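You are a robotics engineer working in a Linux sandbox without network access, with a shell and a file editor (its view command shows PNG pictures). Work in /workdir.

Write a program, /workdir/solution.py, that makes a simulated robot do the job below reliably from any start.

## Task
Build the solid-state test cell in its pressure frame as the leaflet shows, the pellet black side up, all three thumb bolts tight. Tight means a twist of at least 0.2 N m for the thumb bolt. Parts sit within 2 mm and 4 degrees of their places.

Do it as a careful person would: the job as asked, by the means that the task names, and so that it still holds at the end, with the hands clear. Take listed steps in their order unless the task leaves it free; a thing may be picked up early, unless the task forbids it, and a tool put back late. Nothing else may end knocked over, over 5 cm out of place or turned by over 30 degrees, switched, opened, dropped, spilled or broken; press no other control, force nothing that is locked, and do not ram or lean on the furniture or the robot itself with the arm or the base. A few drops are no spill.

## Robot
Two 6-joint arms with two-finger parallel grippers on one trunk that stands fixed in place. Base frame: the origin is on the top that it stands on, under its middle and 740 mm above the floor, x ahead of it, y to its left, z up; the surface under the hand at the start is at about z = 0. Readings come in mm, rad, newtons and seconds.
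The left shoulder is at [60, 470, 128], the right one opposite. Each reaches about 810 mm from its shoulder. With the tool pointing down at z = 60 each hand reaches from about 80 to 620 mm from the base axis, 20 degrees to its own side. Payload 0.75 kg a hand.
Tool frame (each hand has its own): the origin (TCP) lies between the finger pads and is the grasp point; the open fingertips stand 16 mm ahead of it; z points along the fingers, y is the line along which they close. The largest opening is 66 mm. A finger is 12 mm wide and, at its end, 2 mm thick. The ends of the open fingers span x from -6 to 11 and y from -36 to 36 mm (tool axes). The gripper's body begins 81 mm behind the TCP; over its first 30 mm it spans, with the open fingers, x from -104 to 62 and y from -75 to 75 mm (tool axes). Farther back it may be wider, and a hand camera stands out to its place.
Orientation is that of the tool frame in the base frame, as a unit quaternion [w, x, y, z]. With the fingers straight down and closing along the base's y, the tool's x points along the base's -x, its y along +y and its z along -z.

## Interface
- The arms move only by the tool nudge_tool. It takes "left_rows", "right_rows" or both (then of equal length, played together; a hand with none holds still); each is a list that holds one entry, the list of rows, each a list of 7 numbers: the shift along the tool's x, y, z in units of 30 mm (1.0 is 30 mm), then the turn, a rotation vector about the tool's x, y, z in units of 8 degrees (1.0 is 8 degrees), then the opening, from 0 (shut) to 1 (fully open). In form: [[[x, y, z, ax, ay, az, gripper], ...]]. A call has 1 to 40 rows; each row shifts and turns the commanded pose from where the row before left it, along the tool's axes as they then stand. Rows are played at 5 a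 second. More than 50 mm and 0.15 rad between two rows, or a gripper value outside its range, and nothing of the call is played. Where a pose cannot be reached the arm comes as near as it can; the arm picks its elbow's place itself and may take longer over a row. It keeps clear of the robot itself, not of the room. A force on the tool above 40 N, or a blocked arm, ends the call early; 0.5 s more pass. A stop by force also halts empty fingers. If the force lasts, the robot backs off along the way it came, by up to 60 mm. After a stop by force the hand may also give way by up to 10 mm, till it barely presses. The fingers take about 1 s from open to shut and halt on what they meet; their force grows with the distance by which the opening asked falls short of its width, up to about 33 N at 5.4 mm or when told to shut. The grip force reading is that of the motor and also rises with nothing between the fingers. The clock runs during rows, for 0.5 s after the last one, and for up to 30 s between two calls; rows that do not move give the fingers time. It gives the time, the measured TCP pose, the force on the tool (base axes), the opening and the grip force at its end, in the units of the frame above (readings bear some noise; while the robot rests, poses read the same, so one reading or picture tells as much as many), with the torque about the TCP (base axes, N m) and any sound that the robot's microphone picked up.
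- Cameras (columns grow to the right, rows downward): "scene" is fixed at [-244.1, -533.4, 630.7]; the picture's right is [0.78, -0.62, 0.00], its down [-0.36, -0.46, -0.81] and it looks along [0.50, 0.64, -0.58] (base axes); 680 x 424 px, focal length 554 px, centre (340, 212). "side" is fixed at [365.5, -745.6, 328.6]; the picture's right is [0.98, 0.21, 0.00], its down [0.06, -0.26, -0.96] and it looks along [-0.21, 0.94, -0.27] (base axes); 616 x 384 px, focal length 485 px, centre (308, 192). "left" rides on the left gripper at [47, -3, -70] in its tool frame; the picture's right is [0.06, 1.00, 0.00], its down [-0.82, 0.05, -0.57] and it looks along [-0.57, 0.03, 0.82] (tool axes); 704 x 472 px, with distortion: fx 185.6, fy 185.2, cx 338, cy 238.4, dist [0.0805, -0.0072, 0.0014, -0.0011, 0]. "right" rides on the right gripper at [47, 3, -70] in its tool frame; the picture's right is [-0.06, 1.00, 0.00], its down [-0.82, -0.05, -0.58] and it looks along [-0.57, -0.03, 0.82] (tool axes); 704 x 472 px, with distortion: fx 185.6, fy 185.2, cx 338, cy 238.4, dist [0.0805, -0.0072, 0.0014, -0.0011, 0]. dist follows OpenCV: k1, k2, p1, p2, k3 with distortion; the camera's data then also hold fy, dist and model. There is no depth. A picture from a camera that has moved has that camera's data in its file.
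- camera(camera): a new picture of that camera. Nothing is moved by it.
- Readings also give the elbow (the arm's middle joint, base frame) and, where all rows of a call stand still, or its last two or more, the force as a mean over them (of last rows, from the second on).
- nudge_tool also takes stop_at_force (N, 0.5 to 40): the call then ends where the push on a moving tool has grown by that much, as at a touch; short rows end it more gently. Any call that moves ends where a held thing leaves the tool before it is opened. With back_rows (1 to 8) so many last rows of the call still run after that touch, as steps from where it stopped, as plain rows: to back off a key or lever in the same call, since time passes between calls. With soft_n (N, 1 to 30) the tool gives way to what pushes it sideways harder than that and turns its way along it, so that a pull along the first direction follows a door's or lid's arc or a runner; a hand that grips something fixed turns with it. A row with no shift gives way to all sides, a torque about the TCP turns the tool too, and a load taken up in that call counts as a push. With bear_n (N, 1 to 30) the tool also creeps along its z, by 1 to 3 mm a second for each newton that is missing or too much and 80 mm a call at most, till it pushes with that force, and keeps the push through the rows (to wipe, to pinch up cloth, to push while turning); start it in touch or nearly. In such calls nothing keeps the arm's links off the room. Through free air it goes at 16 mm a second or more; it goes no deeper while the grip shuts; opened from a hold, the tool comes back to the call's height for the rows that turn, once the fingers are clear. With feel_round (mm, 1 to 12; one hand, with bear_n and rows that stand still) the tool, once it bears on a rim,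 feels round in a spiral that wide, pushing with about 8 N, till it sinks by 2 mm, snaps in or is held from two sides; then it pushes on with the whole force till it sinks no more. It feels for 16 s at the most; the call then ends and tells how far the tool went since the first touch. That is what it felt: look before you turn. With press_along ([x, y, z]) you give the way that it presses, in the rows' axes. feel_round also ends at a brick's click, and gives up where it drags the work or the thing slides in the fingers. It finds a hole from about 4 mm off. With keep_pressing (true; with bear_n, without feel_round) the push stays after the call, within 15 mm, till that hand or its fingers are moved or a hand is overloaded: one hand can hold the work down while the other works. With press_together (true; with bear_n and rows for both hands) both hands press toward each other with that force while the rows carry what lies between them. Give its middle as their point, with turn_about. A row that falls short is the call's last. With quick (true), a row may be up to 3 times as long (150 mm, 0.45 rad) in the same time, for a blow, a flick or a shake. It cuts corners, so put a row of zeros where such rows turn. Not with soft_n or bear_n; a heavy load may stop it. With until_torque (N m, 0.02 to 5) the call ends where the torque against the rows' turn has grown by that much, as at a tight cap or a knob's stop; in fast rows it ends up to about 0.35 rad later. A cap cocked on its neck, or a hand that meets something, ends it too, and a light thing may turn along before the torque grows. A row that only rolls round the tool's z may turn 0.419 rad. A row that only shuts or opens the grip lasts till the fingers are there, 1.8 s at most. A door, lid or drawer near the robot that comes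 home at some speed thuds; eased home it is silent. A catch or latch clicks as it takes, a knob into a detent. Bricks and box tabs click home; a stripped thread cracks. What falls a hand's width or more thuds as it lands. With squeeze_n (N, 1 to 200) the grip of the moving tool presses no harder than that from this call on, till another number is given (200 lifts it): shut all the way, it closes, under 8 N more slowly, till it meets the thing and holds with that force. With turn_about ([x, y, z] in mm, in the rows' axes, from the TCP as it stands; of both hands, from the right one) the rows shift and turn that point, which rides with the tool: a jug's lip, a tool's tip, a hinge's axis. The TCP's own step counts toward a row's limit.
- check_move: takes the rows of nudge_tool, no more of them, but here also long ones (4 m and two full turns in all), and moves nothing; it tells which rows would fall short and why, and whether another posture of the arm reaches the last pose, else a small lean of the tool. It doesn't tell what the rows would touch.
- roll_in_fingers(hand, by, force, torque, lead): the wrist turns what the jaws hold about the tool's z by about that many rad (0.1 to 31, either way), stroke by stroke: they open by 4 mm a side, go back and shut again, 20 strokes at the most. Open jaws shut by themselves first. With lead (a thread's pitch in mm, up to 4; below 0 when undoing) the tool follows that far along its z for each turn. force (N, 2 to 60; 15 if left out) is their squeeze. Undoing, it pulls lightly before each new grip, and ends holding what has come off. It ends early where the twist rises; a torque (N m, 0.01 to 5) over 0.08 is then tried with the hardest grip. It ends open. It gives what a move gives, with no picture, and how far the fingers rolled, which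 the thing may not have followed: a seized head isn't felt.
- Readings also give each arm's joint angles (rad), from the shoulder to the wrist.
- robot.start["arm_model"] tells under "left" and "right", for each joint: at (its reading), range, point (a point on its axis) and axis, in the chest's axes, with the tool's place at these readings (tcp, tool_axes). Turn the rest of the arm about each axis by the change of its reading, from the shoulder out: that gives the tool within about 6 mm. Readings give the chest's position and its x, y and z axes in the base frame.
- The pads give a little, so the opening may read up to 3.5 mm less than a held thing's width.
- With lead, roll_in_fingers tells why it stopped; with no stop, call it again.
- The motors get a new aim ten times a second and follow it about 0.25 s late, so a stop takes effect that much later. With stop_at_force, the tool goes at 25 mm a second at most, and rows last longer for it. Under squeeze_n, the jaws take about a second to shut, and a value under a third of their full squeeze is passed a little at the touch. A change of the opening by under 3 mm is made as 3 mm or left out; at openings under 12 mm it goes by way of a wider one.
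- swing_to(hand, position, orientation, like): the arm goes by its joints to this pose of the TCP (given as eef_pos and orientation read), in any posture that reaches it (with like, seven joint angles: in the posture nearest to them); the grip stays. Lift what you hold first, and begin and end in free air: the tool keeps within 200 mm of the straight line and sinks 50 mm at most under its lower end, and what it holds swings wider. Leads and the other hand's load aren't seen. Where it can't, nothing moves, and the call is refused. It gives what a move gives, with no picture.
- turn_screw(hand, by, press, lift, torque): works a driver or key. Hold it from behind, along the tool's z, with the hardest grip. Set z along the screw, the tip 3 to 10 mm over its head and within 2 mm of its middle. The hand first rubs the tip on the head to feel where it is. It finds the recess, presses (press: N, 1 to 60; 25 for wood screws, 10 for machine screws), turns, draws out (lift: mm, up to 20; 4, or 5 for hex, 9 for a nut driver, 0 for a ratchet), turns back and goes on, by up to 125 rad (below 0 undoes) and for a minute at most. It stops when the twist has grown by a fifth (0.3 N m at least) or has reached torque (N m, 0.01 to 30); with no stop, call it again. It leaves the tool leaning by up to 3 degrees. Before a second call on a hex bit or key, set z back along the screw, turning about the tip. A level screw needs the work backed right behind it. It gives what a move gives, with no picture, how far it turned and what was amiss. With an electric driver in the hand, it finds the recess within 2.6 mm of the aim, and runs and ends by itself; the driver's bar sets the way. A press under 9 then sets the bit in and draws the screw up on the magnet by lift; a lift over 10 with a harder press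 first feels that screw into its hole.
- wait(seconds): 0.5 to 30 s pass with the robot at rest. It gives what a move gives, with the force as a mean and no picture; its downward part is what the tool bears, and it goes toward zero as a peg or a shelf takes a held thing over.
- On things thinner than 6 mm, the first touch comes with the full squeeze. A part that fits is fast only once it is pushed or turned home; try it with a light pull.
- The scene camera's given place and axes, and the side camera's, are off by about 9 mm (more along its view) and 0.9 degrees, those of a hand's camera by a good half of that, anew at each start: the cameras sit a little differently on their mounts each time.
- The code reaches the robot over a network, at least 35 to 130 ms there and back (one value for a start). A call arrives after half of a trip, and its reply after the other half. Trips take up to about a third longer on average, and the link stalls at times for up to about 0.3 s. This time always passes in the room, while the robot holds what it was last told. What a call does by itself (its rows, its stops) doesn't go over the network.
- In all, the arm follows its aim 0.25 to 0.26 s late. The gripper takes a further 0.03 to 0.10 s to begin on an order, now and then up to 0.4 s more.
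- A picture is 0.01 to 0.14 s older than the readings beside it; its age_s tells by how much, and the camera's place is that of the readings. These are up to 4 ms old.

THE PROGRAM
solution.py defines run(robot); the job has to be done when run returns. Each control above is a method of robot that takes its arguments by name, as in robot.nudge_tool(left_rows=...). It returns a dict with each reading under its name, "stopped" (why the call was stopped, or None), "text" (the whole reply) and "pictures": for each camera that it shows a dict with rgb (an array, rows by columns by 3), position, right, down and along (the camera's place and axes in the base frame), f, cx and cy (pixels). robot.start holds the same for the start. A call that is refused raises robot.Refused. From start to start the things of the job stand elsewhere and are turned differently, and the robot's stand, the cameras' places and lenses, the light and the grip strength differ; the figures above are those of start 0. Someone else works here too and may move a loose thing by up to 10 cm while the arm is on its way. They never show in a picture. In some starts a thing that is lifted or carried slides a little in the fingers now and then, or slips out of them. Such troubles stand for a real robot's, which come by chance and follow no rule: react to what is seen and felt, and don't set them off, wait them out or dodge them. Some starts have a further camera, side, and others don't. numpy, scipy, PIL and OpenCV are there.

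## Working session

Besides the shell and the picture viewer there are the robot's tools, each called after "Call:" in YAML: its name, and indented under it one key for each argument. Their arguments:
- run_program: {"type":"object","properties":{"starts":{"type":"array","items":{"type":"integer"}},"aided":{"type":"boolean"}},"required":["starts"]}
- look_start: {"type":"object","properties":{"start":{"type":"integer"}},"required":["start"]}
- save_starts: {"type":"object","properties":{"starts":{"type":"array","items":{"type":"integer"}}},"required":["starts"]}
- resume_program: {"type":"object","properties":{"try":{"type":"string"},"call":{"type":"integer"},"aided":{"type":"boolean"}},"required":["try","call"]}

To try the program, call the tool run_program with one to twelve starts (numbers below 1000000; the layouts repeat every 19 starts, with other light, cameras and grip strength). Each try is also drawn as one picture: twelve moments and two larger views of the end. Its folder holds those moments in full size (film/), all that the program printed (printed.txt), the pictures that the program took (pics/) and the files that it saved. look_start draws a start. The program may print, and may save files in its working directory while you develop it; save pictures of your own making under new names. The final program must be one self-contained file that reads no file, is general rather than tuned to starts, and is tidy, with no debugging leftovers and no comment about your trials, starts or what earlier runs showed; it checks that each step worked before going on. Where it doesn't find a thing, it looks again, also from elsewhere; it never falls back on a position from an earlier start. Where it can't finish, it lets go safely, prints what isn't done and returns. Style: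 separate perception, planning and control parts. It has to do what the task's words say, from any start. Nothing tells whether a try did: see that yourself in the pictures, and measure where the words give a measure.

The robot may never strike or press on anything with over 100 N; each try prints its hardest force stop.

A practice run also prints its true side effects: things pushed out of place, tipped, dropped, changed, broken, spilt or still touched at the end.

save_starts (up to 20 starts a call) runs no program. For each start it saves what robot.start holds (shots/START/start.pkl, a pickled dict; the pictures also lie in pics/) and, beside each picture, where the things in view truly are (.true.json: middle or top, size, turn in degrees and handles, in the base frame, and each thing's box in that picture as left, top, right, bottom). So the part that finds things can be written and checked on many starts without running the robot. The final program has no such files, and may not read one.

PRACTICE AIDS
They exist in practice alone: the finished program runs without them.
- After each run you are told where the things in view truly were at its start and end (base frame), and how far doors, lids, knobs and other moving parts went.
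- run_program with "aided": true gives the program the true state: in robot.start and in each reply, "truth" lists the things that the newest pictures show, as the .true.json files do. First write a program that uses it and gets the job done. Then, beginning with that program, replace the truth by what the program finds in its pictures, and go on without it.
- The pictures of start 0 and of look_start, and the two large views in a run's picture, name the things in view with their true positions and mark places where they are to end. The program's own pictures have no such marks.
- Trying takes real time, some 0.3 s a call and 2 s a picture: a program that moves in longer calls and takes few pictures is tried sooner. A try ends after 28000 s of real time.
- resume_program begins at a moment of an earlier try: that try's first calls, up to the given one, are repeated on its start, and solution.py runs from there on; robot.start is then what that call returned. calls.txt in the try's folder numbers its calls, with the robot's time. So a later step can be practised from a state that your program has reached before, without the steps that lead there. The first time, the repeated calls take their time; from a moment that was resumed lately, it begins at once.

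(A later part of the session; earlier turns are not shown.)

```bash
cd /workdir; cat dev/trace.py dev/load.py dev/ed.py dev/zb.py; ls dev; ls runs; ls runs/023* | head -30
```

```text
import pickle,sys,traceback
LOG,MOVES=[],[]; NOTES=open('notes.txt','w'); JOB=[]
def fmt(x): return np.round(x,2).tolist() if isinstance(x,(np.ndarray,float)) else x
def note(*a): print('%4d'%JOB[0].arms[0].link.readings['time_s'],*map(fmt,a),flush=True,file=NOTES)
def hook(owner,name,after=None,before=None):
    f=owner[name] if isinstance(owner,dict) else getattr(owner,name)
    def g(*a,**k):
        b=before and before(*a,**k); r=f(*a,**k)
        if after: after(r,b,*a,**k)
        return r
    owner.__setitem__(name,g) if isinstance(owner,dict) else setattr(owner,name,g)
def logged_look(p,_,arm):
    w=JOB[0].world; fr=sys._getframe(2); tag=fr.f_code.co_name+'<'+fr.f_back.f_code.co_name
    LOG.append(dict(n=len(LOG)+1,tag=tag,side=arm.side,angles=p.angles,tool=(p.tool.p,p.tool.R),mount=(p.mount.p,p.mount.R),opening=p.opening,lens=(p.focal,p.centre,p.distortion),
        base=w.base and (w.base.p,w.base.R),things=[(t.kind.name,t.pose.p,t.pose.R,t.fitted is not None) for t in w.things],fixtures=[(v.p,v.R) for v in w.fixtures.values()],
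        hold=arm.hold and (arm.hold.kind.name,arm.hold.pose.p,arm.hold.pose.R),t=arm.link.readings['time_s'],step=JOB[0].to_fit[0][0].name if JOB[0].to_fit else 'tighten'))
G=globals(); N=lambda:'#%d'%len(LOG)
hook(Arm,'look',logged_look)
for n in('swing','play'): hook(Arm,n,lambda r,b,arm,aim,n=n,**k:MOVES.append((n,arm.side,b[0],arm.aimed,b[1],arm.angles,arm.link.readings['time_s'],arm.hold and arm.hold.kind.name,arm.bias.copy(),arm.reading('moment'),arm.reading('force'),arm.calibration.values.copy())),lambda arm,*a,**k:(arm.aimed,arm.angles))
hook(Arm,'check',None,lambda arm,r:r['stopped'] and note('STOP',r['stopped'][:170]))
hook(Link,'call',lambda r,b,link,name,**k:[note('SOUND',l) for l in r['text'].split('\n') if 'sound' in l.lower() or 'hear' in l.lower()])
hook(Scout,'take_stock',lambda r,b,s:note('stock',len(s.world.things),len(s.world.fixtures),[len(a.calibration.base_sightings) for a in s.arms]))
hook(Scout,'survey',lambda r,b,s:note('survey',s.world.base.p,s.world.base.yaw/DEG,[len(a.calibration.base_sightings) for a in s.arms],[fmt(a.calibration.values[:6]/DEG) for a in s.arms]))
hook(Scout,'find',lambda r,b,s,t:note('found',t.kind.name,t.pose.p,'from',b),lambda s,t:t.pose.p)
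hook(G,'search',lambda r,b,p,shape,*a,**k:note('  search',round(shape.radius),shape.height,r.support,r.pose and r.pose.p))
hook(G,'see_loose',lambda r,b,p,t,w,s:note('  loose',N(),r.pose.p-t.pose.p,r.support,r.points,tint([p],r.pose.apply(LOOKS[t.kind.shape].probe)) if s>5 else ''))
hook(G,'see_held',lambda r,b,p,h,w:note('  held',N(),p.tool.R.T@(p.tool@h.pose).change_to(r.pose)[:3],p.tool.R.T@(p.tool@h.pose).change_to(r.pose)[3:]/DEG,r.support,r.points,'z',r.pose.p[2]))
hook(G,'see_base',lambda r,b,p,w,*a:note('  base',N(),r and np.r_[w.base.change_to(r.pose if hasattr(r,'pose') else r)[:3],wrap(r.yaw-w.base.yaw)/DEG]))
hook(G,'see_fitted',lambda r,b,p,t,base,*a,**k:note('  fitted',t.kind.name,base.local(r.pose.p),r.pose.tilt/DEG,r.support,r.points))
hook(Fitter,'take',lambda r,b,f,t:note('  hold',t.arm.hold.pose.p,t.arm.opening,t.arm.reading('finger_force')),lambda f,t:note('TAKE',t.thing.kind.name,t.arm.side,round(t.lean/DEG),t.thing.pose.p,'to',t.place.p))
def fed(r,b,f,arm,tool,depth):
    pt=arm.hold.pose.p; D=[np.r_[arm.calibration.tool(m[5]).apply(pt)-tool.apply(pt),m[10][2]] for m in MOVES[b:] if m[0]=='swing']
    note('  feed',round(depth,1),len(D),'end %.1f(%.1f,%.1f)%.0fN |'%(D[-1][2],D[-1][0],D[-1][1],D[-1][3]),' '.join('%.1f(%.1f,%.1f)%.0f'%(d[2],d[0],d[1],d[3]) for d in D))
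hook(Fitter,'feed',fed,lambda *a:len(MOVES))
hook(G,'see_bolt_tip',lambda r,b,ps,bolt:note('  tip',N(),r.p-bolt.p))
hook(Fitter,'drop_in',lambda r,b,f,arm:note('  drop_in',r,arm.opening))
hook(Fitter,'check_seat',lambda r,b,f,t,*a:note('SEAT',t.kind.name,r))
hook(G,'search_leaflet',lambda r,b,*a:note('  leaflet',r.support,r.pose and np.r_[r.pose.p[:2],r.pose.yaw/DEG]))
hook(Turner,'tighten',None,lambda t:note('TIGHTEN',t.arm.side,t.strokes.lean/DEG,(t.strokes.first-t.strokes.last)/DEG))
hook(Turner,'watch',lambda r,b,t:note('  bolt',N(),r))
hook(Arm,'turn',lambda r,b,arm,way,tq:note('  turn',r,round(wrap(yaw_and_lean(arm.tool)[0]-yaw_and_lean(way[-1])[0])/DEG),arm.reading('moment'),arm.miss(way[-1],HUB),arm.opening))
hook(Turner,'torque_up',lambda r,b,t:note('  torque',r,' '.join('%.1f:%.2f'%(wrap(yaw_and_lean(t.arm.calibration.tool(m[5]))[0]-t.strokes.first)/DEG,m[9][2]) for m in MOVES[b:] if m[0]=='swing')),lambda t:len(MOVES))
hook(Job,'recover',None,lambda j,t:note('RECOVER',t))
hook(Job,'give_up',None,lambda j,t:note('GIVE UP',t))
hook(Job,'__init__',lambda r,b,j,robot:JOB.append(j))
def print(*a,_p=print,**k):
    if 'file' in k or not str(a[0]).startswith(('fitted','tight')): _p(*a,**k)
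_run=run
def run(robot):
    try: _run(robot); note('END')
    finally: pickle.dump((LOG,MOVES),open('log.pkl','wb'))
import glob,pickle,sys
for f in sorted(glob.glob('/workdir/src/*.py')): exec(compile(open(f).read(),f,'exec'))
np.set_printoptions(linewidth=220,suppress=True,precision=2)
def old_pictures(run):
    """pictures of the early data runs with nominal poses"""
    L=pickle.load(open(f'/workdir/runs/{run}/log.pkl','rb')); st=L[0]['r']; last=st; out=[]
    K={h:Kinematics(st['arm_model'][h],np.array([0,0,128.])) for h in('left','right')}
    rd=lambda r,h:np.array(r[h+'_joint angles'])[JOINTS]*K[h].signs
    M={h:Pose(st[h+'_eef_pos'],Rotation.from_quat(np.roll(st[h+'_orientation'],-1)).as_matrix()).inverse()@camera_pose(st['pictures'][h]) for h in K}
    for e in L:
        if 'left_eef_pos' in e['r']: last=e['r']
        if e['call']=='camera' and e['kw']['camera'] in K:
            h=e['kw']['camera']; a=rd(last,h)
            p=Picture(e['r']['pictures'][h],a,K[h].forward(a),M[h],last[h+'_opening']); p.h=h; p.tag=e['tag']; p.truth=e['r'].get('truth'); out.append(p)
    return out,K,M,st
def sheet(ims,cols,name):
    ims=list(ims)
    while len(ims)%cols: ims.append(ims[0]*0)
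    cv2.imwrite(name,np.vstack([np.hstack(ims[i:i+cols]) for i in range(0,len(ims),cols)]))
def crop(pic,pts,size=300,half=None,extra=(),centre=None):
    uv=pic.project(pts); c=(uv.min(0)+uv.max(0))/2 if centre is None else centre; half=half or np.ptp(uv,axis=0).max()/2+8; k=size/(2*half)
    A=np.array([[k,0,size/2-k*c[0]],[0,k,size/2-k*c[1]]]); im=cv2.warpAffine(np.ascontiguousarray(pic.rgb[:,:,::-1]),A,(size,size),flags=cv2.INTER_CUBIC)
    for col,P in[((0,0,255),pts)]+list(extra):
        if len(P):
            for u in pic.project(P)@A[:,:2].T+A[:,2]: cv2.circle(im,(int(u[0]*4),int(u[1]*4)),4,col,-1,cv2.LINE_AA,2)
    return im

def old_calibrated(st_,fingers=True):
    P,K,M,st=old_pictures(f'011_start{st_}'); C={h:Calibration(K[h],M[h]) for h in K}
    t=[t for t in st['truth'] if t['name']=='pressure frame base'][0]; base=Pose(at_height(t['centre'],0),rot_z(t['yaw']*DEG))
    def update():
        for p in P: p.tool=C[p.h].tool(p.angles); p.mount=C[p.h].mount; p.mask_fingers()
    if fingers:
        for h in K:
            for p in [p for p in P if p.h==h and p.tag=='survey'][:2]:
                f=find_fingertips(p)
                if f.support>.6: C[h].note_fingers(p,f)
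        base=calibrate(list(C.values()),base)
    update()
    for search,doubt in((35,[15]*3+[.05]*3),(4,[3]*3+[.02]*3)):
        for h in K: C[h].base_sightings=[]
        for p in P:
            f=fit_pose(p,BASE,base,doubt,search); p.basefit=f
            if f.support*f.points>(100 if search>10 else 70) and f.support>.75: C[p.h].note_base(p,f)
        base=calibrate(list(C.values()),base); update()
    return P,C,base,st
def calibrated_pictures():
    D=pickle.load(open('/workdir/tmp/cal.pkl','rb'))
    for s,(P,base,truth) in D.items():
        for p in P: p.start=s; p.base=base; yield p
def revive(p):
    q=Picture(dict(rgb=p.rgb,f=p.focal[0],fy=p.focal[1],cx=p.centre[0],cy=p.centre[1],dist=p.distortion),p.angles,p.tool,p.mount,p.opening); q.mask_fingers()
    for k in('tag','truth','h','start','base'): setattr(q,k,getattr(p,k,None))
    return q

import os
def run_pictures(run,pick=lambda e:True):
    """pictures of a logged run, with the poses believed at the time"""
    L=pickle.load(open(f'/workdir/runs/{run}/log.pkl','rb')); L=L[0] if isinstance(L,tuple) else L
    files=sorted((f for f in glob.glob(f'/workdir/runs/{run}/pics/*.png') if not os.path.basename(f).startswith('000')),key=lambda f:int(os.path.basename(f).split('_')[0]))
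    for e in L:
        if not pick(e): continue
        f,c,d=e['lens']; p=Picture(dict(rgb=cv2.imread(files[e['n']-1])[:,:,::-1].copy(),f=f[0],fy=f[1],cx=c[0],cy=c[1],dist=d),e['angles'],Pose(*e['tool']),Pose(*e['mount']),e['opening'])
        p.mask_fingers(); p.e=e; p.tag=e['tag']; p.base=e['base'] and Pose(*e['base']); p.h=e['side']; yield p
def zoom(p,point,half=45,size=300,label=None,pts=()):
    c=p.project(np.array(point,float)); k=size/(2*half); A=np.array([[-k,0,size/2+k*c[0]],[0,-k,size/2+k*c[1]]])
    im=cv2.warpAffine(np.ascontiguousarray(p.rgb[:,:,::-1]),A,(size,size),flags=cv2.INTER_CUBIC)
    if len(pts):
        for u in p.project(pts)@A[:,:2].T+A[:,2]: cv2.circle(im,(int(u[0]*4),int(u[1]*4)),4,(0,0,255),-1,cv2.LINE_AA,2)
    cv2.putText(im,label or p.tag,(3,12),0,.45,(0,255,255),1); return im

def survey_set(run,calibrated=True):
    """survey pictures with the run's final calibration recovered from its logged base pictures"""
    s=int(run.split('start')[1]); st=pickle.load(open(f'/workdir/shots/{s if s<38 else s%19}/start.pkl','rb'))
    class R: start=st
    W=World(); L=Link(R); A={h:Arm(L,h,W) for h in('left','right')}
    P=list(run_pictures(run,lambda e:e['tag'] in('survey','fingers','base')))
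    for h in A: A[h].calibration.nominal_mount=[p for p in P if p.h==h][0].mount
    for p in P: p.arm=A[p.h]
    def update():
        for p in P: p.tool=p.arm.calibration.tool(p.angles); p.mount=p.arm.calibration.mount; p.mask_fingers()
    update()
    for p in P:
        if p.tag=='fingers':
            f=find_fingertips(p)
            if f.support>.6: p.arm.calibration.note_fingers(p,f)
    C=[a.calibration for a in A.values()]; base=calibrate(C,P[0].base); update()
    if calibrated:
        for search,doubt in((35,[15]*3+[.05]*3),(4,[3]*3+[.02]*3)):
            for c in C: c.base_sightings=[]
            for p in P:
                if p.tag=='base' or calibrated=='all':
                    f=fit_pose(p,BASE,base,doubt,search)
                    if f.support*f.points>70 and f.support>.7: p.arm.calibration.note_base(p,f)
            base=calibrate(C,base); update()
    return P,A,base
def edit(f,*pairs):
    s=open('/workdir/src/'+f).read()
    for a,b in pairs:
        assert s.count(a)==1,(f,a,s.count(a)); s=s.replace(a,b)
    open('/workdir/src/'+f,'w').write(s)
exec(open('/workdir/dev/load.py').read())
# usage: zb.py run half n1 n2 ... (zoom on the held part's origin, with believed outlines)
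run,half=sys.argv[1],float(sys.argv[2]); ns=[int(a) for a in sys.argv[3:]]
K={k.name:k for k in vars(Kinds).values() if isinstance(k,Kind)}
ims=[]
for p in run_pictures(run,lambda e:e['n'] in ns):
    h=p.e['hold']; pose=p.tool@Pose(h[1],h[2]); pts=[visible_outline(p,K[h[0]].shape,pose)[0]]
    for n,a,R,f in p.e['things']:
        if f and K[n].shape is K[h[0]].mate: pts.append(visible_outline(p,K[n].shape,Pose(a,R))[0])
    ims+=[zoom(p,pose.p,half,400,'#%d'%p.e['n']),zoom(p,pose.p,half,400,'#%d'%p.e['n'],np.vstack(pts))]
sheet(ims,4,'/workdir/tmp/z.png')
an1.py
an10.py
an11.py
an12.py
an13.py
an14.py
an15.py
an16.py
an17.py
an18.py
an19.py
an2.py
an20.py
an21.py
an22.py
an23.py
an24.py
an25.py
an26.py
an27.py
an28.py
an2b.py
an3.py
an30.py
an31.py
an32.py
an33.py
an34.py
an4.py
an5.py
an6.py
an7.py
an8.py
an9.py
base_lib.py
data.py
e1.py
e10.py
e11.py
e12.py
e2.py
e3.py
e4.py
e5.py
e6.py
e7.py
e8.py
e9.py
ed.py
fit0.py
geo.py
job1.py
job2.py
lay.py
lint.py
load.py
mk.sh
mon.sh
plancheck.py
trace.py
truth.py
v1.py
v2.py
z.py
zb.py
zm.py
zt.py
002_start16
003_start0
004_start0
005_start0
006_start0
006_start6
006_start8
007_start0
007_start6
007_start8
008_start4
010_start4
011_start0
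011_start10
011_start14
011_start16
011_start5
011_start7
012_start0
013_start0
013_start5
013_start7
014_start5
015_start5
016_start5
017_start5
018_start5
019_start3
019_start5
019_start7
020_start2
020_start3
020_start5
020_start7
021_start0
021_start1
021_start12
021_start16
021_start18
021_start8
022_start19
022_start22
023_start38
023_start39
023_start40
023_start41
023_start46
023_start49
023_start50
023_start53
023_start54
023_start55
runs/023_start38:
calls.txt
film
film.png
log.pkl
notes.txt
pics
printed.txt
solution.py

runs/023_start39:
calls.txt
film
film.png
log.pkl
notes.txt
pics
printed.txt
solution.py

runs/023_start40:
calls.txt
film
film.png
log.pkl
notes.txt
pics
printed.txt
solution.py
```

View /workdir/runs/023_start50/film.png

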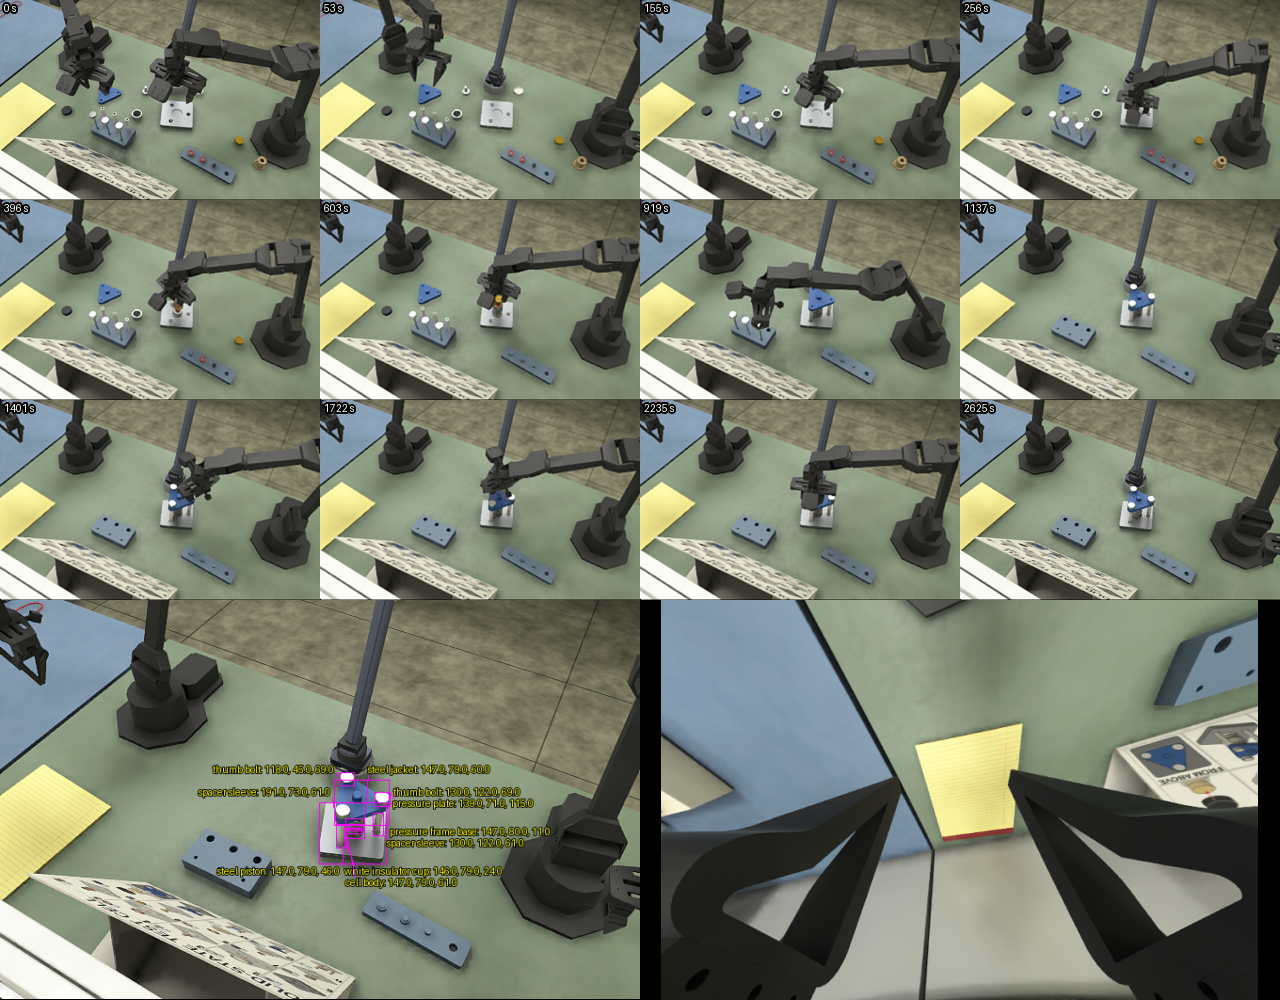

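```bash
cd /workdir; cut -c1-220 runs/023_start50/notes.txt | head -150
```

```text
  84   search 85 27.0 0.85 [326.48, -90.07, 0.0]
  84   search 98 12.0 0.92 [272.22, 268.05, 0.0]
  84   leaflet 0.83 [415.84, 6.28, 3.89]
  84   search 59 13.6 0.77 [179.98, -226.67, 0.0]
  84   search 20 14 0.68 [-22.43, 106.66, 0.0]
  84   search 20 14 0.9 [333.59, -314.81, 0.0]
  84   search 20 38 0.78 [182.18, 428.45, 0.0]
  84   search 16 24 0.65 [134.3, 337.26, 0.0]
  84   search 20 24 0.81 [217.05, -55.19, 0.0]
  84   search 16 38 0.91 [90.62, -89.06, 0.0]
  84 stock 16 3 [3, 3]
 178 survey [139.62, 78.58, 0.0] 23.33 [10, 9] [[0.77, -0.37, 0.41, -1.66, 0.54, 2.94], [-0.68, -0.08, -0.1, 1.87, 0.91, -2.46]]
 178 TAKE white cup left 61 [-19.88, 103.74, 0.0] to [130.0, 225.0, 0.0]
 187   loose #37 [0.15, -0.26, 1.19] 0.83 141 [0.73, 0.05, -0.03]
 191   loose #38 [0.98, 1.18, -0.09] 0.73 116 
 195   loose #39 [-0.57, -0.67, 0.16] 0.74 72 
 198   hold [14.52, 0.37, 20.46] 38.7 12.2
 203   held #40 [-0.36, 0.08, 0.88] [0.1, -0.04, -0.18] 0.82 78 z 19.48
 212   feed 0.0 9 end 0.1(-0.7,-0.8)6N | 3.3(-1.0,0.5)2 2.0(-0.7,0.0)1 2.8(0.2,-0.6)-1 2.6(-0.4,0.1)1 1.3(-0.1,-0.5)1 0.3(0.4,-0.2)2 0.3(-0.7,-0.7)8 0.1(-0.7,-0.9)4 0.1(-0.7,-0.8)6
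 218 TAKE white cup left -8 [129.27, 224.19, 0.0] to [139.62, 78.58, 17.0]
 226   loose #41 [0.05, -0.65, 0.41] 0.85 148 [0.44, 0.12, -0.05]
 230   loose #42 [-0.24, -0.23, 0.01] 0.92 147 
 235   loose #43 [0.31, -0.47, 0.19] 0.89 132 
 237   hold [1.93, -0.09, 23.7] 39.4 12.2
 243   held #44 [-0.13, 0.03, 0.02] [0.12, -0.65, 0.02] 0.79 131 z 38.59
 243   base #44 [0.39, -0.05, 0.55, -0.09]
 260   feed 4.0 19 end -3.9(-0.4,-0.3)6N | 2.9(0.8,-0.2)3 2.8(0.5,0.5)0 2.9(0.5,0.4)-0 3.0(0.6,0.1)-1 3.1(0.6,0.1)-1 3.1(0.6,0.1)-1 3.2(0.6,0.0)-1 3.2(0.6,-0.0)0 2.2(-0.1,-0.7)0 1.6(-0.1,-0.7)0 -0.1(-0.7,0.3)1 -0.0(-0.8,
 260   held #45 [-0.24, -0.0, 0.13] [0.22, -0.86, 0.03] 0.92 105 z 17.53
 266   base #46 [-0.04, 0.21, 0.13, 0.02]
 266   fitted white cup [-0.58, -0.37, 17.31] 0.24 0.97 121
 266 SEAT white cup True
 266 TAKE steel piston right -20 [93.42, -91.5, 0.0] to [139.97, 78.74, 27.0]
 277   loose #47 [-0.02, 0.1, 0.02] 0.91 114 [0.22, 0.1, -0.11]
 282   loose #48 [-0.1, -0.17, -0.5] 0.79 100 
 285   loose #49 [-0.28, 0.5, 0.32] 0.92 53 
 288   hold [-6.08, -0.09, 35.84] 12.1 18.6
 293   held #50 [0.4, -0.16, -0.66] [0.21, 0.19, 0.08] 0.88 53 z 47.72
 293   base #50 [0.32, -0.58, 0.41, -0.0]
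 293   fitted white cup [-0.4, -0.23, 16.97] 0.11 0.83 35
 304   feed 4.0 11 end -4.6(-0.1,0.6)6N | 2.7(1.6,-0.3)0 2.4(-0.1,-0.2)-1 2.1(0.1,0.9)1 -0.9(-0.1,-0.4)-1 -1.0(-0.0,-0.1)-0 -2.2(0.2,-0.5)0 -2.4(0.3,-0.1)-1 -4.4(0.4,0.2)1 -4.4(0.1,0.2)1 -4.4(-0.0,0.3)3 -4.6(-0.1,0.6)6
 304   held #51 [0.05, -0.33, -0.15] [0.44, -0.09, 0.16] 0.89 42 z 26.95
 310   base #52 [0.2, 0.38, 0.53, -0.01]
 310   fitted white cup [0.05, 0.56, 16.94] 0.06 0.77 62
 310   fitted steel piston [0.07, 0.13, 26.69] 0.32 0.83 102
 310 SEAT steel piston True
 310 TAKE lower seal ring left -8 [272.32, 198.07, 22.0] to [140.49, 78.55, 39.0]
 323   loose #53 [-0.23, -0.02, -0.06] 0.99 65 [-0.24, 0.84, 0.46]
 328   loose #54 [0.15, -0.02, 0.3] 0.93 65 
 332   loose #55 [-0.53, -0.17, 0.29] 0.94 54 
 334   hold [1.81, -0.02, 16.05] 21.8 3.9
 339   held #56 [-0.13, 0.01, 0.29] [0.02, -0.05, 0.0] 0.78 54 z 83.1
 339   base #56 [-0.42, -0.25, 0.21, 0.03]
 339   fitted steel piston [0.01, 0.72, 26.93] 0.02 0.71 53
 364   feed 26.0 30 end -25.7(0.1,-0.2)5N | 2.3(0.1,-0.5)1 1.9(0.1,-0.5)0 2.5(-0.1,0.3)-1 2.1(-0.2,-0.8)0 -0.2(-0.7,0.9)1 -1.0(-0.5,-0.6)0 -1.3(-0.1,-0.8)1 -2.6(-0.9,-0.1)1 -2.8(-0.2,0.2)1 -3.2(-0.8,-0.2)1 -4.9(-0.5,0.3)
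 364   held #57 [0.13, 0.04, 0.02] [-0.07, -0.06, -0.01] 1.0 13 z 39.53
 370   base #58 [-0.11, 0.41, 0.25, 0.01]
 370   fitted steel piston [0.03, 0.86, 27.03] 0.02 0.72 96
 370   fitted lower seal ring [0.22, 0.83, 38.76] 0.02 1.0 23
 370 SEAT lower seal ring True
 370 TAKE cell body left -12 [185.61, 427.04, 0.0] to [139.96, 78.71, 43.0]
 376   loose #59 [-0.96, -1.45, -0.93] 0.83 211 [0.08, 0.24, 0.27]
 380   loose #60 [0.11, -0.06, -0.12] 0.78 205 
 384   loose #61 [-0.26, -0.47, 0.26] 0.81 153 
 387   hold [-2.38, 0.02, 34.07] 28.8 16.1
 393   held #62 [0.12, 0.08, -0.11] [-0.15, 0.08, -0.03] 0.83 154 z 82.13
 393   base #62 [-0.07, -0.14, 0.31, -0.07]
 393   fitted steel piston [0.03, 0.86, 27.0] 0.02 0.0 0
 421   feed 22.0 34 end -22.4(-0.2,-0.3)5N | 4.9(1.2,-0.3)0 2.4(0.7,-0.4)0 2.2(-0.2,1.2)-0 2.3(-0.3,1.5)-0 2.4(-0.3,1.4)-1 2.1(0.5,-0.9)-2 2.1(0.5,-0.9)0 2.1(0.5,-0.9)0 2.4(0.2,-1.0)0 0.4(-0.7,1.1)0 -0.1(-0.3,0.3)1 -0.2(
 421   held #63 [0.24, -0.06, -0.05] [0.13, 0.27, 0.03] 0.81 153 z 43.04
 427   base #64 [-0.05, -0.21, 0.01, 0.07]
 427   fitted steel piston [0.03, 0.86, 27.0] 0.01 0.0 0
 427   fitted cell body [-0.53, 0.68, 42.69] 0.46 0.82 210
 427 SEAT cell body True
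 427 TAKE steel jacket left -8 [219.73, -58.45, 0.0] to [139.85, 78.36, 49.0]
 433   loose #65 [0.77, 0.56, 0.63] 0.63 155 [-0.71, 0.02, -0.03]
 439   loose #66 [0.03, -0.03, 0.13] 0.64 154 
 442   loose #67 [0.13, 0.33, -0.21] 0.56 128 
 444   hold [0.49, -0.25, 25.58] 39.4 18.5
 450   held #68 [0.55, 0.23, -0.33] [-0.16, 0.05, -0.02] 0.77 128 z 97.17
 450   base #68 [0.03, -0.06, 0.16, 0.01]
 450   fitted cell body [-0.28, 0.72, 43.0] 0.03 0.83 104
 473   feed 32.0 27 end -32.0(0.4,-0.3)4N | 3.1(0.7,0.0)-0 1.3(0.3,0.1)-1 -0.7(0.3,-0.1)-1 -1.2(0.2,-0.3)-0 -1.3(0.3,-0.7)-0 -3.4(0.2,0.3)-1 -4.3(0.2,0.2)0 -4.4(0.2,0.2)-0 -5.6(0.1,0.5)-0 -7.5(0.2,0.1)0 -7.5(0.3,0.1)-1 -
 473   held #69 [-0.11, 0.07, -0.01] [0.54, -0.11, 0.07] 0.54 67 z 49.13
 479   base #70 [0.05, 0.19, -0.01, -0.07]
 479   fitted cell body [-0.61, -0.16, 42.85] 0.04 0.91 124
 479   fitted steel jacket [-1.7, 0.74, 48.77] 0.13 0.45 110
 492   base #72 [-0.2, -0.35, 0.16, 0.14]
 492   fitted cell body [-0.4, -0.05, 42.86] 0.1 0.86 156
 492   fitted steel jacket [-0.11, -0.32, 48.82] 0.52 0.82 107
 492   base #72 [-0.2, 0.2, -0.07, -0.05]
 492   fitted cell body [-0.24, -0.04, 42.98] 0.1 0.78 138
 492   fitted steel jacket [-0.59, -0.15, 48.42] 0.12 0.74 63
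 492 SEAT steel jacket True
 492 TAKE pellet left -8 [275.93, 288.95, 22.0] to [139.53, 78.35, 65.0]
 498   loose #73 [0.43, -0.75, -0.37] 0.79 54 [-0.81, 0.13, -0.08]
 503   loose #74 [-0.06, -0.29, -0.35] 0.87 52 
 507   loose #75 [-0.17, -0.01, -0.07] 0.94 23 
 510   hold [0.94, 0.03, 18.13] 12.1 7.2
 517   held #76 [-0.04, -0.02, 0.05] [0.02, 0.15, 0.0] 0.96 23 z 98.15
 517   base #76 [0.55, 0.42, -0.1, -0.03]
 517   fitted cell body [-0.59, -0.14, 42.96] 0.03 0.93 65
 527   feed 2.4 11 end -1.1(0.0,-0.8)6N | 3.4(1.5,-0.5)1 3.0(0.8,-0.7)0 3.1(-0.0,0.6)0 3.0(0.1,0.3)0 1.9(-0.1,-0.4)-0 1.8(0.1,-1.4)0 -0.1(0.1,0.2)1 -0.4(0.2,-1.3)0 -1.0(-0.1,-0.7)5 -1.1(-0.0,-0.6)5 -1.1(0.0,-0.8)6
 527   held #77 [-0.1, 0.03, 0.14] [-0.03, -0.03, -0.0] 0.92 24 z 77.2
 531   drop_in True 0.0
 535   base #78 [-0.28, -0.24, 0.04, 0.03]
 535   fitted cell body [-0.78, -0.2, 42.94] 0.04 0.95 120
 535 SEAT pellet True
 535 TAKE upper seal ring left -8 [275.21, 244.83, 22.0] to [139.8, 78.52, 78.2]
 540   loose #79 [-1.44, -0.77, -0.24] 0.99 65 [-0.26, 0.83, 0.45]
 545   loose #80 [0.08, -0.12, 0.26] 0.96 65 
 548   loose #81 [-1.07, -0.21, 0.52] 0.91 53 
 551   hold [1.57, -0.01, 18.24] 21.6 4.2
 556   held #82 [0.02, -0.05, 0.2] [0.08, -0.11, 0.01] 0.75 53 z 98.26
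 556   base #82 [-0.15, 0.07, 0.02, -0.05]
 556   fitted cell body [-0.78, -0.19, 43.01] 0.01 0.89 61
 566   feed 2.5 10 end -1.7(0.3,-0.2)8N | 2.2(-0.6,0.0)2 1.8(-0.1,0.8)-1 2.3(0.1,0.2)0 1.4(-0.4,-0.5)2 -0.0(-0.6,-0.1)1 -0.3(-0.1,-0.0)0 -0.6(0.2,-0.2)1 -1.7(0.2,0.0)4 -1.7(0.2,0.0)4 -1.7(0.3,-0.2)8
 566   held #83 [-0.43, -0.03, 0.16] [0.13, 0.0, 0.02] 0.89 53 z 79.08
 572   base #84 [0.32, -0.27, -0.03, 0.02]
 572   fitted cell body [-1.93, -0.36, 43.04] 0.06 0.57 109
 572   fitted upper seal ring [-0.64, -0.61, 78.38] 0.03 0.86 65
 572 SEAT upper seal ring True
 572 TAKE brass piston left -8 [137.51, 334.48, 0.0] to [139.97, 78.32, 71.0]
 576   loose #85 [0.22, -2.58, -2.03] 0.76 82 [-0.54, 0.35, 1.06]
 581   loose #86 [-0.26, 0.12, 0.98] 0.84 81 
 583   loose #87 [-0.11, 0.06, 0.12] 0.82 55 
 586   hold [-0.77, 0.04, 29.92] 31.2 17.6
 592   held #88 [-0.12, -0.02, -0.23] [-0.08, -0.3, -0.01] 0.96 54 z 99.34
 592   base #88 [0.02, 0.42, 0.05, -0.03]
 592   fitted cell body [-2.33, 0.47, 43.03] 0.06 0.67 83
 601   feed 11.5 10 end -1.4(-0.7,-0.6)5N | 2.9(-0.2,-0.2)-0 2.3(-0.2,-0.8)0 2.2(-0.3,-0.7)0 1.4(-0.4,0.4)0 0.4(-0.1,-0.0)-2 -0.1(-0.6,-0.2)-0 -0.7(-0.4,-0.1)2 -1.3(-0.7,-0.7)3 -1.3(-0.7,-0.6)4 -1.4(-0.7,-0.6)5
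 601   held #89 [0.13, -0.04, -0.09] [-0.02, 0.04, -0.0] 0.88 54 z 81.24
 601   base #89 [-0.14, -0.23, 0.11, 0.06]
 601   fitted cell body [-2.81, 0.57, 42.99] 0.09 0.67 49
 616   feed 11.5 17 end -1.2(0.5,-0.6)6N | 0.6(-0.8,0.0)-3 1.2(-1.0,0.4)-2 1.7(-0.7,-0.5)-2 1.7(-0.7,-0.5)-2 2.1(-0.7,-0.6)-3 2.4(-0.6,-0.8)-2 2.5(0.4,0.2)-2 2.6(0.3,0.3)-1 2.7(0.3,0.3)-2 1.5(0.3,0.2)-1 1.5(0.3,-0.1)-0 0
 616   held #90 [-0.02, -0.02, 0.01] [0.05, -0.03, 0.01] 0.89 54 z 81.43
 616   base #90 [0.33, 0.03, 0.32, -0.03]
 616   fitted cell body [-1.9, 0.08, 43.0] 0.02 0.81 37
 641   feed 11.5 30 end -12.7(0.1,-0.0)5N | 2.2(-1.2,-1.2)-3 3.7(-1.4,-0.9)-1 3.6(-0.6,-1.2)-0 3.0(0.3,-0.1)-2 2.4(0.5,-1.0)0 2.2(0.2,-0.4)-0 1.4(0.4,-0.3)0 1.3(0.4,-0.2)0 1.1(0.4,-0.7)-1 -1.0(0.0,0.5)1 -1.5(0.5,-0.9)1 -
 641   held #91 [0.32, 0.03, -0.2] [-0.02, 0.56, -0.0] 0.93 54 z 70.36
 647   base #92 [-0.14, -0.36, 0.02, -0.02]
 647   fitted cell body [-1.95, 0.49, 43.0] 0.03 0.76 42
 647   fitted brass piston [-0.93, -0.3, 70.04] 0.18 0.85 81
 647 SEAT brass piston True
 647 TAKE black cap right -20 [334.76, -319.98, 0.0] to [140.04, 78.19, 91.0]
 657   loose #93 [-1.14, 1.79, 0.82] 0.99 70 [-0.62, 0.11, -0.1]
 662   loose #94 [0.2, 0.69, 0.13] 0.84 63 
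 666   loose #95 [0.12, -0.14, 0.27] 0.92 46 
 668   hold [-1.0, 0.09, 21.04] 38.7 12.6
 676   held #96 [-0.2, 0.02, 0.22] [0.03, 0.03, 0.01] 1.0 46 z 114.76
 676   base #96 [0.59, 0.06, 0.43, 0.03]
```

```bash
cd /workdir; cut -c1-330 runs/008_start4/printed.txt | head -40; echo ------; cut -c1-330 runs/010_start4/printed.txt | head -40; echo -----; grep -H "STOP\|left the\|SOUND" runs/02*/notes.txt | grep -v torque | cut -c1-230
```

```text
left 200 20 70 [128. 282.  20.] every row is in reach
left 200 20 76 [108. 276.  20.] every row is in reach
left 200 20 80 [ 95. 273.  20.] left hand would fall short: row 1 (row 1: the arm would meet the robot's body; short by 21.0 mm and 0.07 rad; no clear posture reaches the last pose from here; it does with the tool turned by [-0.052, 0.262, 0.0] rad about the base axes)
left 200 20 90 [ 60. 270.  20.] left hand would fall short: row 1 (row 1: the arm would meet the robot's body; short by 75.0 mm and 0.262 rad; no clear posture reaches the last pose from here; it does with the tool turned by [0.0, 0.262, 0.0] rad about the base axes)
left 200 20 100 [ 25. 273.  20.] left hand would fall short: row 1 (row 1: the arm would meet the robot's body; short by 117.0 mm and 0.471 rad; no clear posture reaches the last pose from here; it does with the tool turned by [0.087, 0.524, 0.0] rad about the base axes)
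left 200 20 115 [-25. 289.  20.] left hand would fall short: row 1 (row 1: the arm would meet the robot's body; short by 167.0 mm and 0.716 rad; no clear posture reaches the last pose from here)
left 200 20 130 [-69. 317.  20.] left hand would fall short: row 1 (row 1: the arm would meet the robot's body; short by 203.0 mm and 0.96 rad; no clear posture reaches the last pose from here)
left 200 20 -76 [108. 664.  20.] left hand would fall short: row 1 (row 1: the arm would meet the robot's body; short by 61.0 mm and 0.244 rad; no clear posture reaches the last pose from here; it does with the tool turned by [0.07, 0.262, 0.0] rad about the base axes)
left 200 20 -90 [ 60. 670.  20.] left hand would fall short: row 1 (row 1: the arm would meet the robot's body; short by 123.0 mm and 0.541 rad; no clear posture reaches the last pose from here; it does with the tool turned by [0.0, 0.524, 0.0] rad about the base axes)
left 300 20 70 [163. 188.  20.] every row is in reach
left 300 20 76 [133. 179.  20.] every row is in reach
left 300 20 80 [112. 175.  20.] left hand would fall short: row 1 (row 1: the arm would meet the robot's body; short by 34.0 mm and 0.105 rad; no clear posture reaches the last pose from here; it does with the tool turned by [-0.052, 0.262, 0.0] rad about the base axes)
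left 300 20 90 [ 60. 170.  20.] left hand would fall short: row 1 (row 1: the arm would meet the robot's body; short by 116.0 mm and 0.384 rad; no clear posture reaches the last pose from here; it does with the tool turned by [0.0, 0.524, 0.0] rad about the base axes)
left 300 20 100 [  8. 175.  20.] left hand would fall short: row 1 (row 1: the arm would meet the robot's body; short by 175.0 mm and 0.611 rad; no clear posture reaches the last pose from here)
left 300 20 115 [-67. 198.  20.] left hand would fall short: row 1 (row 1: the arm would meet the robot's body; short by 242.0 mm and 0.908 rad; no clear posture reaches the last pose from here)
left 300 20 130 [-133.  240.   20.] left hand would fall short: row 1 (row 1: the arm would meet the robot's body; short by 290.0 mm and 1.169 rad; no clear posture reaches the last pose from here)
left 300 20 -76 [133. 761.  20.] left hand would fall short: row 1 (row 1: the arm would meet the robot's body; short by 97.0 mm and 0.332 rad; no clear posture reaches the last pose from here; it does with the tool turned by [-0.262, 0.454, 0.0] rad about the base axes)
left 300 20 -90 [ 60. 770.  20.] left hand would fall short: row 1 (row 1: the arm would meet the robot's body; short by 186.0 mm and 0.716 rad; no clear posture reaches the last pose from here)
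left 300 170 70 [163. 188. 170.] every row is in reach
left 300 170 76 [133. 179. 170.] every row is in reach
left 300 170 80 [112. 175. 170.] left hand would fall short: row 1 (row 1: the arm would meet the robot's body; short by 27.0 mm and 0.105 rad; no clear posture reaches the last pose from here; it does with the tool turned by [-0.052, 0.262, 0.0] rad about the base axes)
left 300 170 90 [ 60. 170. 170.] left hand would fall short: row 1 (row 1: the arm would meet the robot's body; short by 94.0 mm and 0.384 rad; no clear posture reaches the last pose from here; it does with the tool turned by [0.0, 0.524, 0.0] rad about the base axes)
left 300 170 100 [  8. 175. 170.] left hand would fall short: row 1 (row 1: the arm would meet the robot's body; short by 148.0 mm and 0.611 rad; no clear posture reaches the last pose from here)
left 300 170 115 [-67. 198. 170.] left hand would fall short: row 1 (row 1: the arm would meet the robot's body; short by 208.0 mm and 0.908 rad; no clear posture reaches the last pose from here)
left 300 170 130 [-133.  240.  170.] left hand would fall short: row 1 (row 1: the arm would meet the robot's body; short by 255.0 mm and 1.169 rad; no clear posture reaches the last pose from here)
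left 300 170 -76 [133. 761. 170.] left hand would fall short: row 1 (row 1: the arm would meet the robot's body; short by 83.0 mm and 0.332 rad; no clear posture reaches the last pose from here; it does with the tool turned by [-0.262, 0.454, 0.0] rad about the base axes)
left 300 170 -90 [ 60. 770. 170.] left hand would fall short: row 1 (row 1: the arm would meet the robot's body; short by 161.0 mm and 0.716 rad; no clear posture reaches the last pose from here)
left 400 60 70 [197.  94.  60.] every row is in reach
left 400 60 76 [157.  82.  60.] every row is in reach
left 400 60 80 [129.  76.  60.] left hand would fall short: row 1 (row 1: the arm would meet the robot's body; short by 50.0 mm and 0.14 rad; no clear posture reaches the last pose from here; it does with the tool turned by [-0.052, 0.262, 0.0] rad about the base axes)
left 400 60 90 [60. 70. 60.] left hand would fall short: row 1 (row 1: the arm would meet the robot's body; short by 156.0 mm and 0.454 rad; no clear posture reaches the last pose from here; it does with the tool turned by [0.0, 0.524, 0.0] rad about the base axes)
left 400 60 100 [-9. 76. 60.] left hand would fall short: row 1 (row 1: the arm would meet the robot's body; short by 231.0 mm and 0.716 rad; no clear posture reaches the last pose from here)
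left 400 60 115 [-109.  107.   60.] left hand would fall short: row 1 (row 1: the arm would meet the robot's body; short by 309.0 mm and 1.03 rad; no clear posture reaches the last pose from here)
left 400 60 130 [-197.  164.   60.] left hand would fall short: row 1 (row 1: the arm would meet the robot's body; short by 364.0 mm and 1.309 rad; no clear posture reaches the last pose from here)
left 400 60 -76 [157. 858.  60.] left hand would fall short: row 1 (row 1: the arm would meet the robot's body; short by 136.0 mm and 0.419 rad; no clear posture reaches the last pose from here; it does with the tool turned by [0.122, 0.506, 0.0] rad about the base axes)
left 400 60 -90 [ 60. 870.  60.] left hand would fall short: row 1 (row 1: the arm would meet the robot's body; short by 246.0 mm and 0.838 rad; no clear posture reaches the last pose from here)
right 200 20 70 [ 128. -282.   20.] every row is in reach
right 200 20 76 [ 108. -276.   20.] every row is in reach
right 200 20 80 [  95. -273.   20.] right hand would fall short: row 1 (row 1: the arm would meet the robot's body; short by 21.0 mm and 0.07 rad; no clear posture reaches the last pose from here; it does with the tool turned by [-0.157, 0.209, 0.0] rad about the base axes)
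right 200 20 90 [  60. -270.   20.] right hand would fall short: row 1 (row 1: the arm would meet the robot's body; short by 73.0 mm and 0.262 rad; no clear posture reaches the last pose from here; it does with the tool turned by [0.0, 0.262, 0.0] rad about the base axes)
------
far
  REF it found no way there; nothing moved
mast
  REF it found no way there; nothing moved
85 [ 86. 171. 200.]
  REF it found no way there; nothing moved
100 [  8. 175. 200.]
  REF it found no way there; nothing moved
115 [-67. 198. 200.]
  REF it found no way there; nothing moved
130 [-133.  240.  200.]
  REF it found no way there; nothing moved
150 [-200.  320.  200.]
  REF it found no way there; nothing moved
170 [-235.  418.  200.]
  REF it found no way there; nothing moved
-1.2 1.2 left hand would fall short: row 19, 20, 21, 22, 23, 24, 25, 26, 27, 28, 29, 30, 31, 32, 33, 34, 35, 36, 37, 38 (row 19: the arm would meet the robot's body; short by 4.0 mm and 0.07 rad; no clear posture reaches the last pose from here)
-0.6 0.6 left hand would fall short: row 19, 20, 21, 22, 23, 24, 25, 26, 27, 28, 29, 30, 31, 32, 33, 34, 35, 36, 37, 38 (row 19: the arm would meet the robot's body; short by 4.0 mm and 0.07 rad; no clear posture reaches the last pose from here; it does with the tool t
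0.0 0.3 left hand would fall short: row 19, 20, 21, 22, 23, 24, 25, 26, 27, 28, 29, 30, 31, 32, 33, 34, 35, 36, 37, 38 (row 19: the arm would meet the robot's body; short by 20.0 mm and 0.052 rad; no clear posture reaches the last pose from here; it does with the tool
0.6 0.3 left hand would fall short: row 18, 19, 20, 21, 22, 23, 24, 25, 26, 27, 28, 29, 30, 31, 32, 33, 34, 35, 36, 37, 38 (row 18: the arm would meet the robot's body; short by 5.0 mm and 0.0 rad; no clear posture reaches the last pose from here)
1.0 0.2 left hand would fall short: row 10, 18, 19, 20, 21, 22, 23, 24, 25, 26, 27, 28, 29, 30, 31, 32, 33, 34, 35, 36, 37, 38 (row 10: the arm is stretched; short by 12.0 mm and 0.017 rad; no clear posture reaches the last pose from here)
-1.6 2.2 left hand would fall short: row 10, 11, 12, 13, 14, 15, 16, 17, 18, 19, 20, 21, 22, 23, 24, 25, 26, 27, 28, 29, 30, 31, 32, 33, 34, 35, 36, 37, 38 (row 10: the arm would meet the robot's body; short by 9.0 mm and 0.07 rad; no clear posture reaches the last pos
-----
runs/021_start12/notes.txt:TROUBLE the left arm was stopped: stopped in row 13 (left hand): the held thing left the tool; the commanded pose is now the measured one
runs/023_start39/notes.txt: 373 RECOVER the lower seal ring has left the fingers
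runs/023_start39/notes.txt: 478 STOP stopped (right hand): the held thing left the tool; the commanded pose is now the measured one
runs/023_start39/notes.txt: 478 RECOVER the right arm was stopped: stopped (right hand): the held thing left the tool; the commanded pose is now the measured one
runs/023_start39/notes.txt: 700 SOUND heard: thud
runs/023_start39/notes.txt: 700 STOP stopped in row 23 (left hand): the held thing left the tool; the commanded pose is now the measured one
runs/023_start39/notes.txt: 700 RECOVER the left arm was stopped: stopped in row 23 (left hand): the held thing left the tool; the commanded pose is now the measured one
runs/023_start40/notes.txt: 534 STOP stopped (left hand): the force on the tool passed its limit at 40 N (the readings are from after the stop); the commanded pose is now the measured one
runs/023_start40/notes.txt: 546 STOP stopped in row 4 (left hand): the force on the tool passed its limit at 40 N (the readings are from after the stop); the commanded pose is now the measured one
runs/023_start40/notes.txt: 548 STOP stopped in row 2 (left hand): the force on the tool passed its limit at 40 N (the readings are from after the stop); the commanded pose is now the measured one
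runs/023_start40/notes.txt: 555 STOP stopped in row 4 (left hand): the force on the tool passed its limit at 40 N (the readings are from after the stop); the commanded pose is now the measured one
runs/023_start40/notes.txt: 563 STOP stopped in row 4 (left hand): the force on the tool passed its limit at 40 N (the readings are from after the stop); the commanded pose is now the measured one
runs/023_start41/notes.txt: 254 STOP stopped in row 13 (left hand): the held thing left the tool; the commanded pose is now the measured one
runs/023_start41/notes.txt: 254 RECOVER the left arm was stopped: stopped in row 13 (left hand): the held thing left the tool; the commanded pose is now the measured one
runs/023_start41/notes.txt: 955 STOP stopped in row 6 (left hand): the held thing left the tool; the commanded pose is now the measured one
runs/023_start41/notes.txt: 955 RECOVER the left arm was stopped: stopped in row 6 (left hand): the held thing left the tool; the commanded pose is now the measured one
runs/023_start46/notes.txt: 535 STOP stopped in row 4 (left hand): the held thing left the tool; the commanded pose is now the measured one
runs/023_start46/notes.txt: 535 RECOVER the left arm was stopped: stopped in row 4 (left hand): the held thing left the tool; the commanded pose is now the measured one
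runs/023_start46/notes.txt: 577 STOP stopped in row 3 (left hand): the held thing left the tool; the commanded pose is now the measured one
runs/023_start46/notes.txt: 577 RECOVER the left arm was stopped: stopped in row 3 (left hand): the held thing left the tool; the commanded pose is now the measured one
runs/023_start46/notes.txt: 613 STOP stopped in row 4 (left hand): the held thing left the tool; the commanded pose is now the measured one
runs/023_start46/notes.txt: 613 RECOVER the left arm was stopped: stopped in row 4 (left hand): the held thing left the tool; the commanded pose is now the measured one
runs/023_start46/notes.txt: 655 STOP stopped in row 18 (left hand): the held thing left the tool; the commanded pose is now the measured one
runs/023_start46/notes.txt: 655 RECOVER the left arm was stopped: stopped in row 18 (left hand): the held thing left the tool; the commanded pose is now the measured one
runs/023_start50/notes.txt:2528 STOP stopped in row 13 (left hand): the held thing left the tool; the commanded pose is now the measured one
runs/023_start50/notes.txt:2528 RECOVER the left arm was stopped: stopped in row 13 (left hand): the held thing left the tool; the commanded pose is now the measured one
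runs/023_start50/notes.txt:2581 STOP stopped (left hand): the held thing left the tool; the commanded pose is now the measured one
runs/023_start50/notes.txt:2581 RECOVER the left arm was stopped: stopped (left hand): the held thing left the tool; the commanded pose is now the measured one
runs/023_start55/notes.txt: 366 STOP stopped in row 6 (right hand): the held thing left the tool; the commanded pose is now the measured one
runs/023_start55/notes.txt: 366 RECOVER the right arm was stopped: stopped in row 6 (right hand): the held thing left the tool; the commanded pose is now the measured one
```

```bash
cd /workdir; for d in runs/02*; do echo $d $(grep -c TAKE $d/notes.txt 2>/dev/null); done; grep -n "pellet" -A3 runs/023_start40/notes.txt | cut -c1-420 | head -70
```

```text
runs/020_start2
runs/020_start3
runs/020_start5
runs/020_start7
runs/021_start0 0
runs/021_start1 0
runs/021_start12 0
runs/021_start16 0
runs/021_start18 0
runs/021_start8 0
runs/022_start19 20
runs/022_start22 17
runs/023_start38 10
runs/023_start39 15
runs/023_start40 7
runs/023_start41 22
runs/023_start46 14
runs/023_start49 6
runs/023_start50 17
runs/023_start53 15
runs/023_start54 16
runs/023_start55 9
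88: 446 TAKE pellet left 0 [286.29, 258.18, 22.0] to [212.21, 24.17, 65.0]
89- 451   loose #71 [0.76, -0.02, -0.31] 0.85 52 [-0.88, 0.09, -0.1]
90- 457   loose #72 [0.05, -0.1, -0.01] 0.92 51 
91- 461   loose #73 [0.44, 0.42, 0.06] 1.0 23 
```

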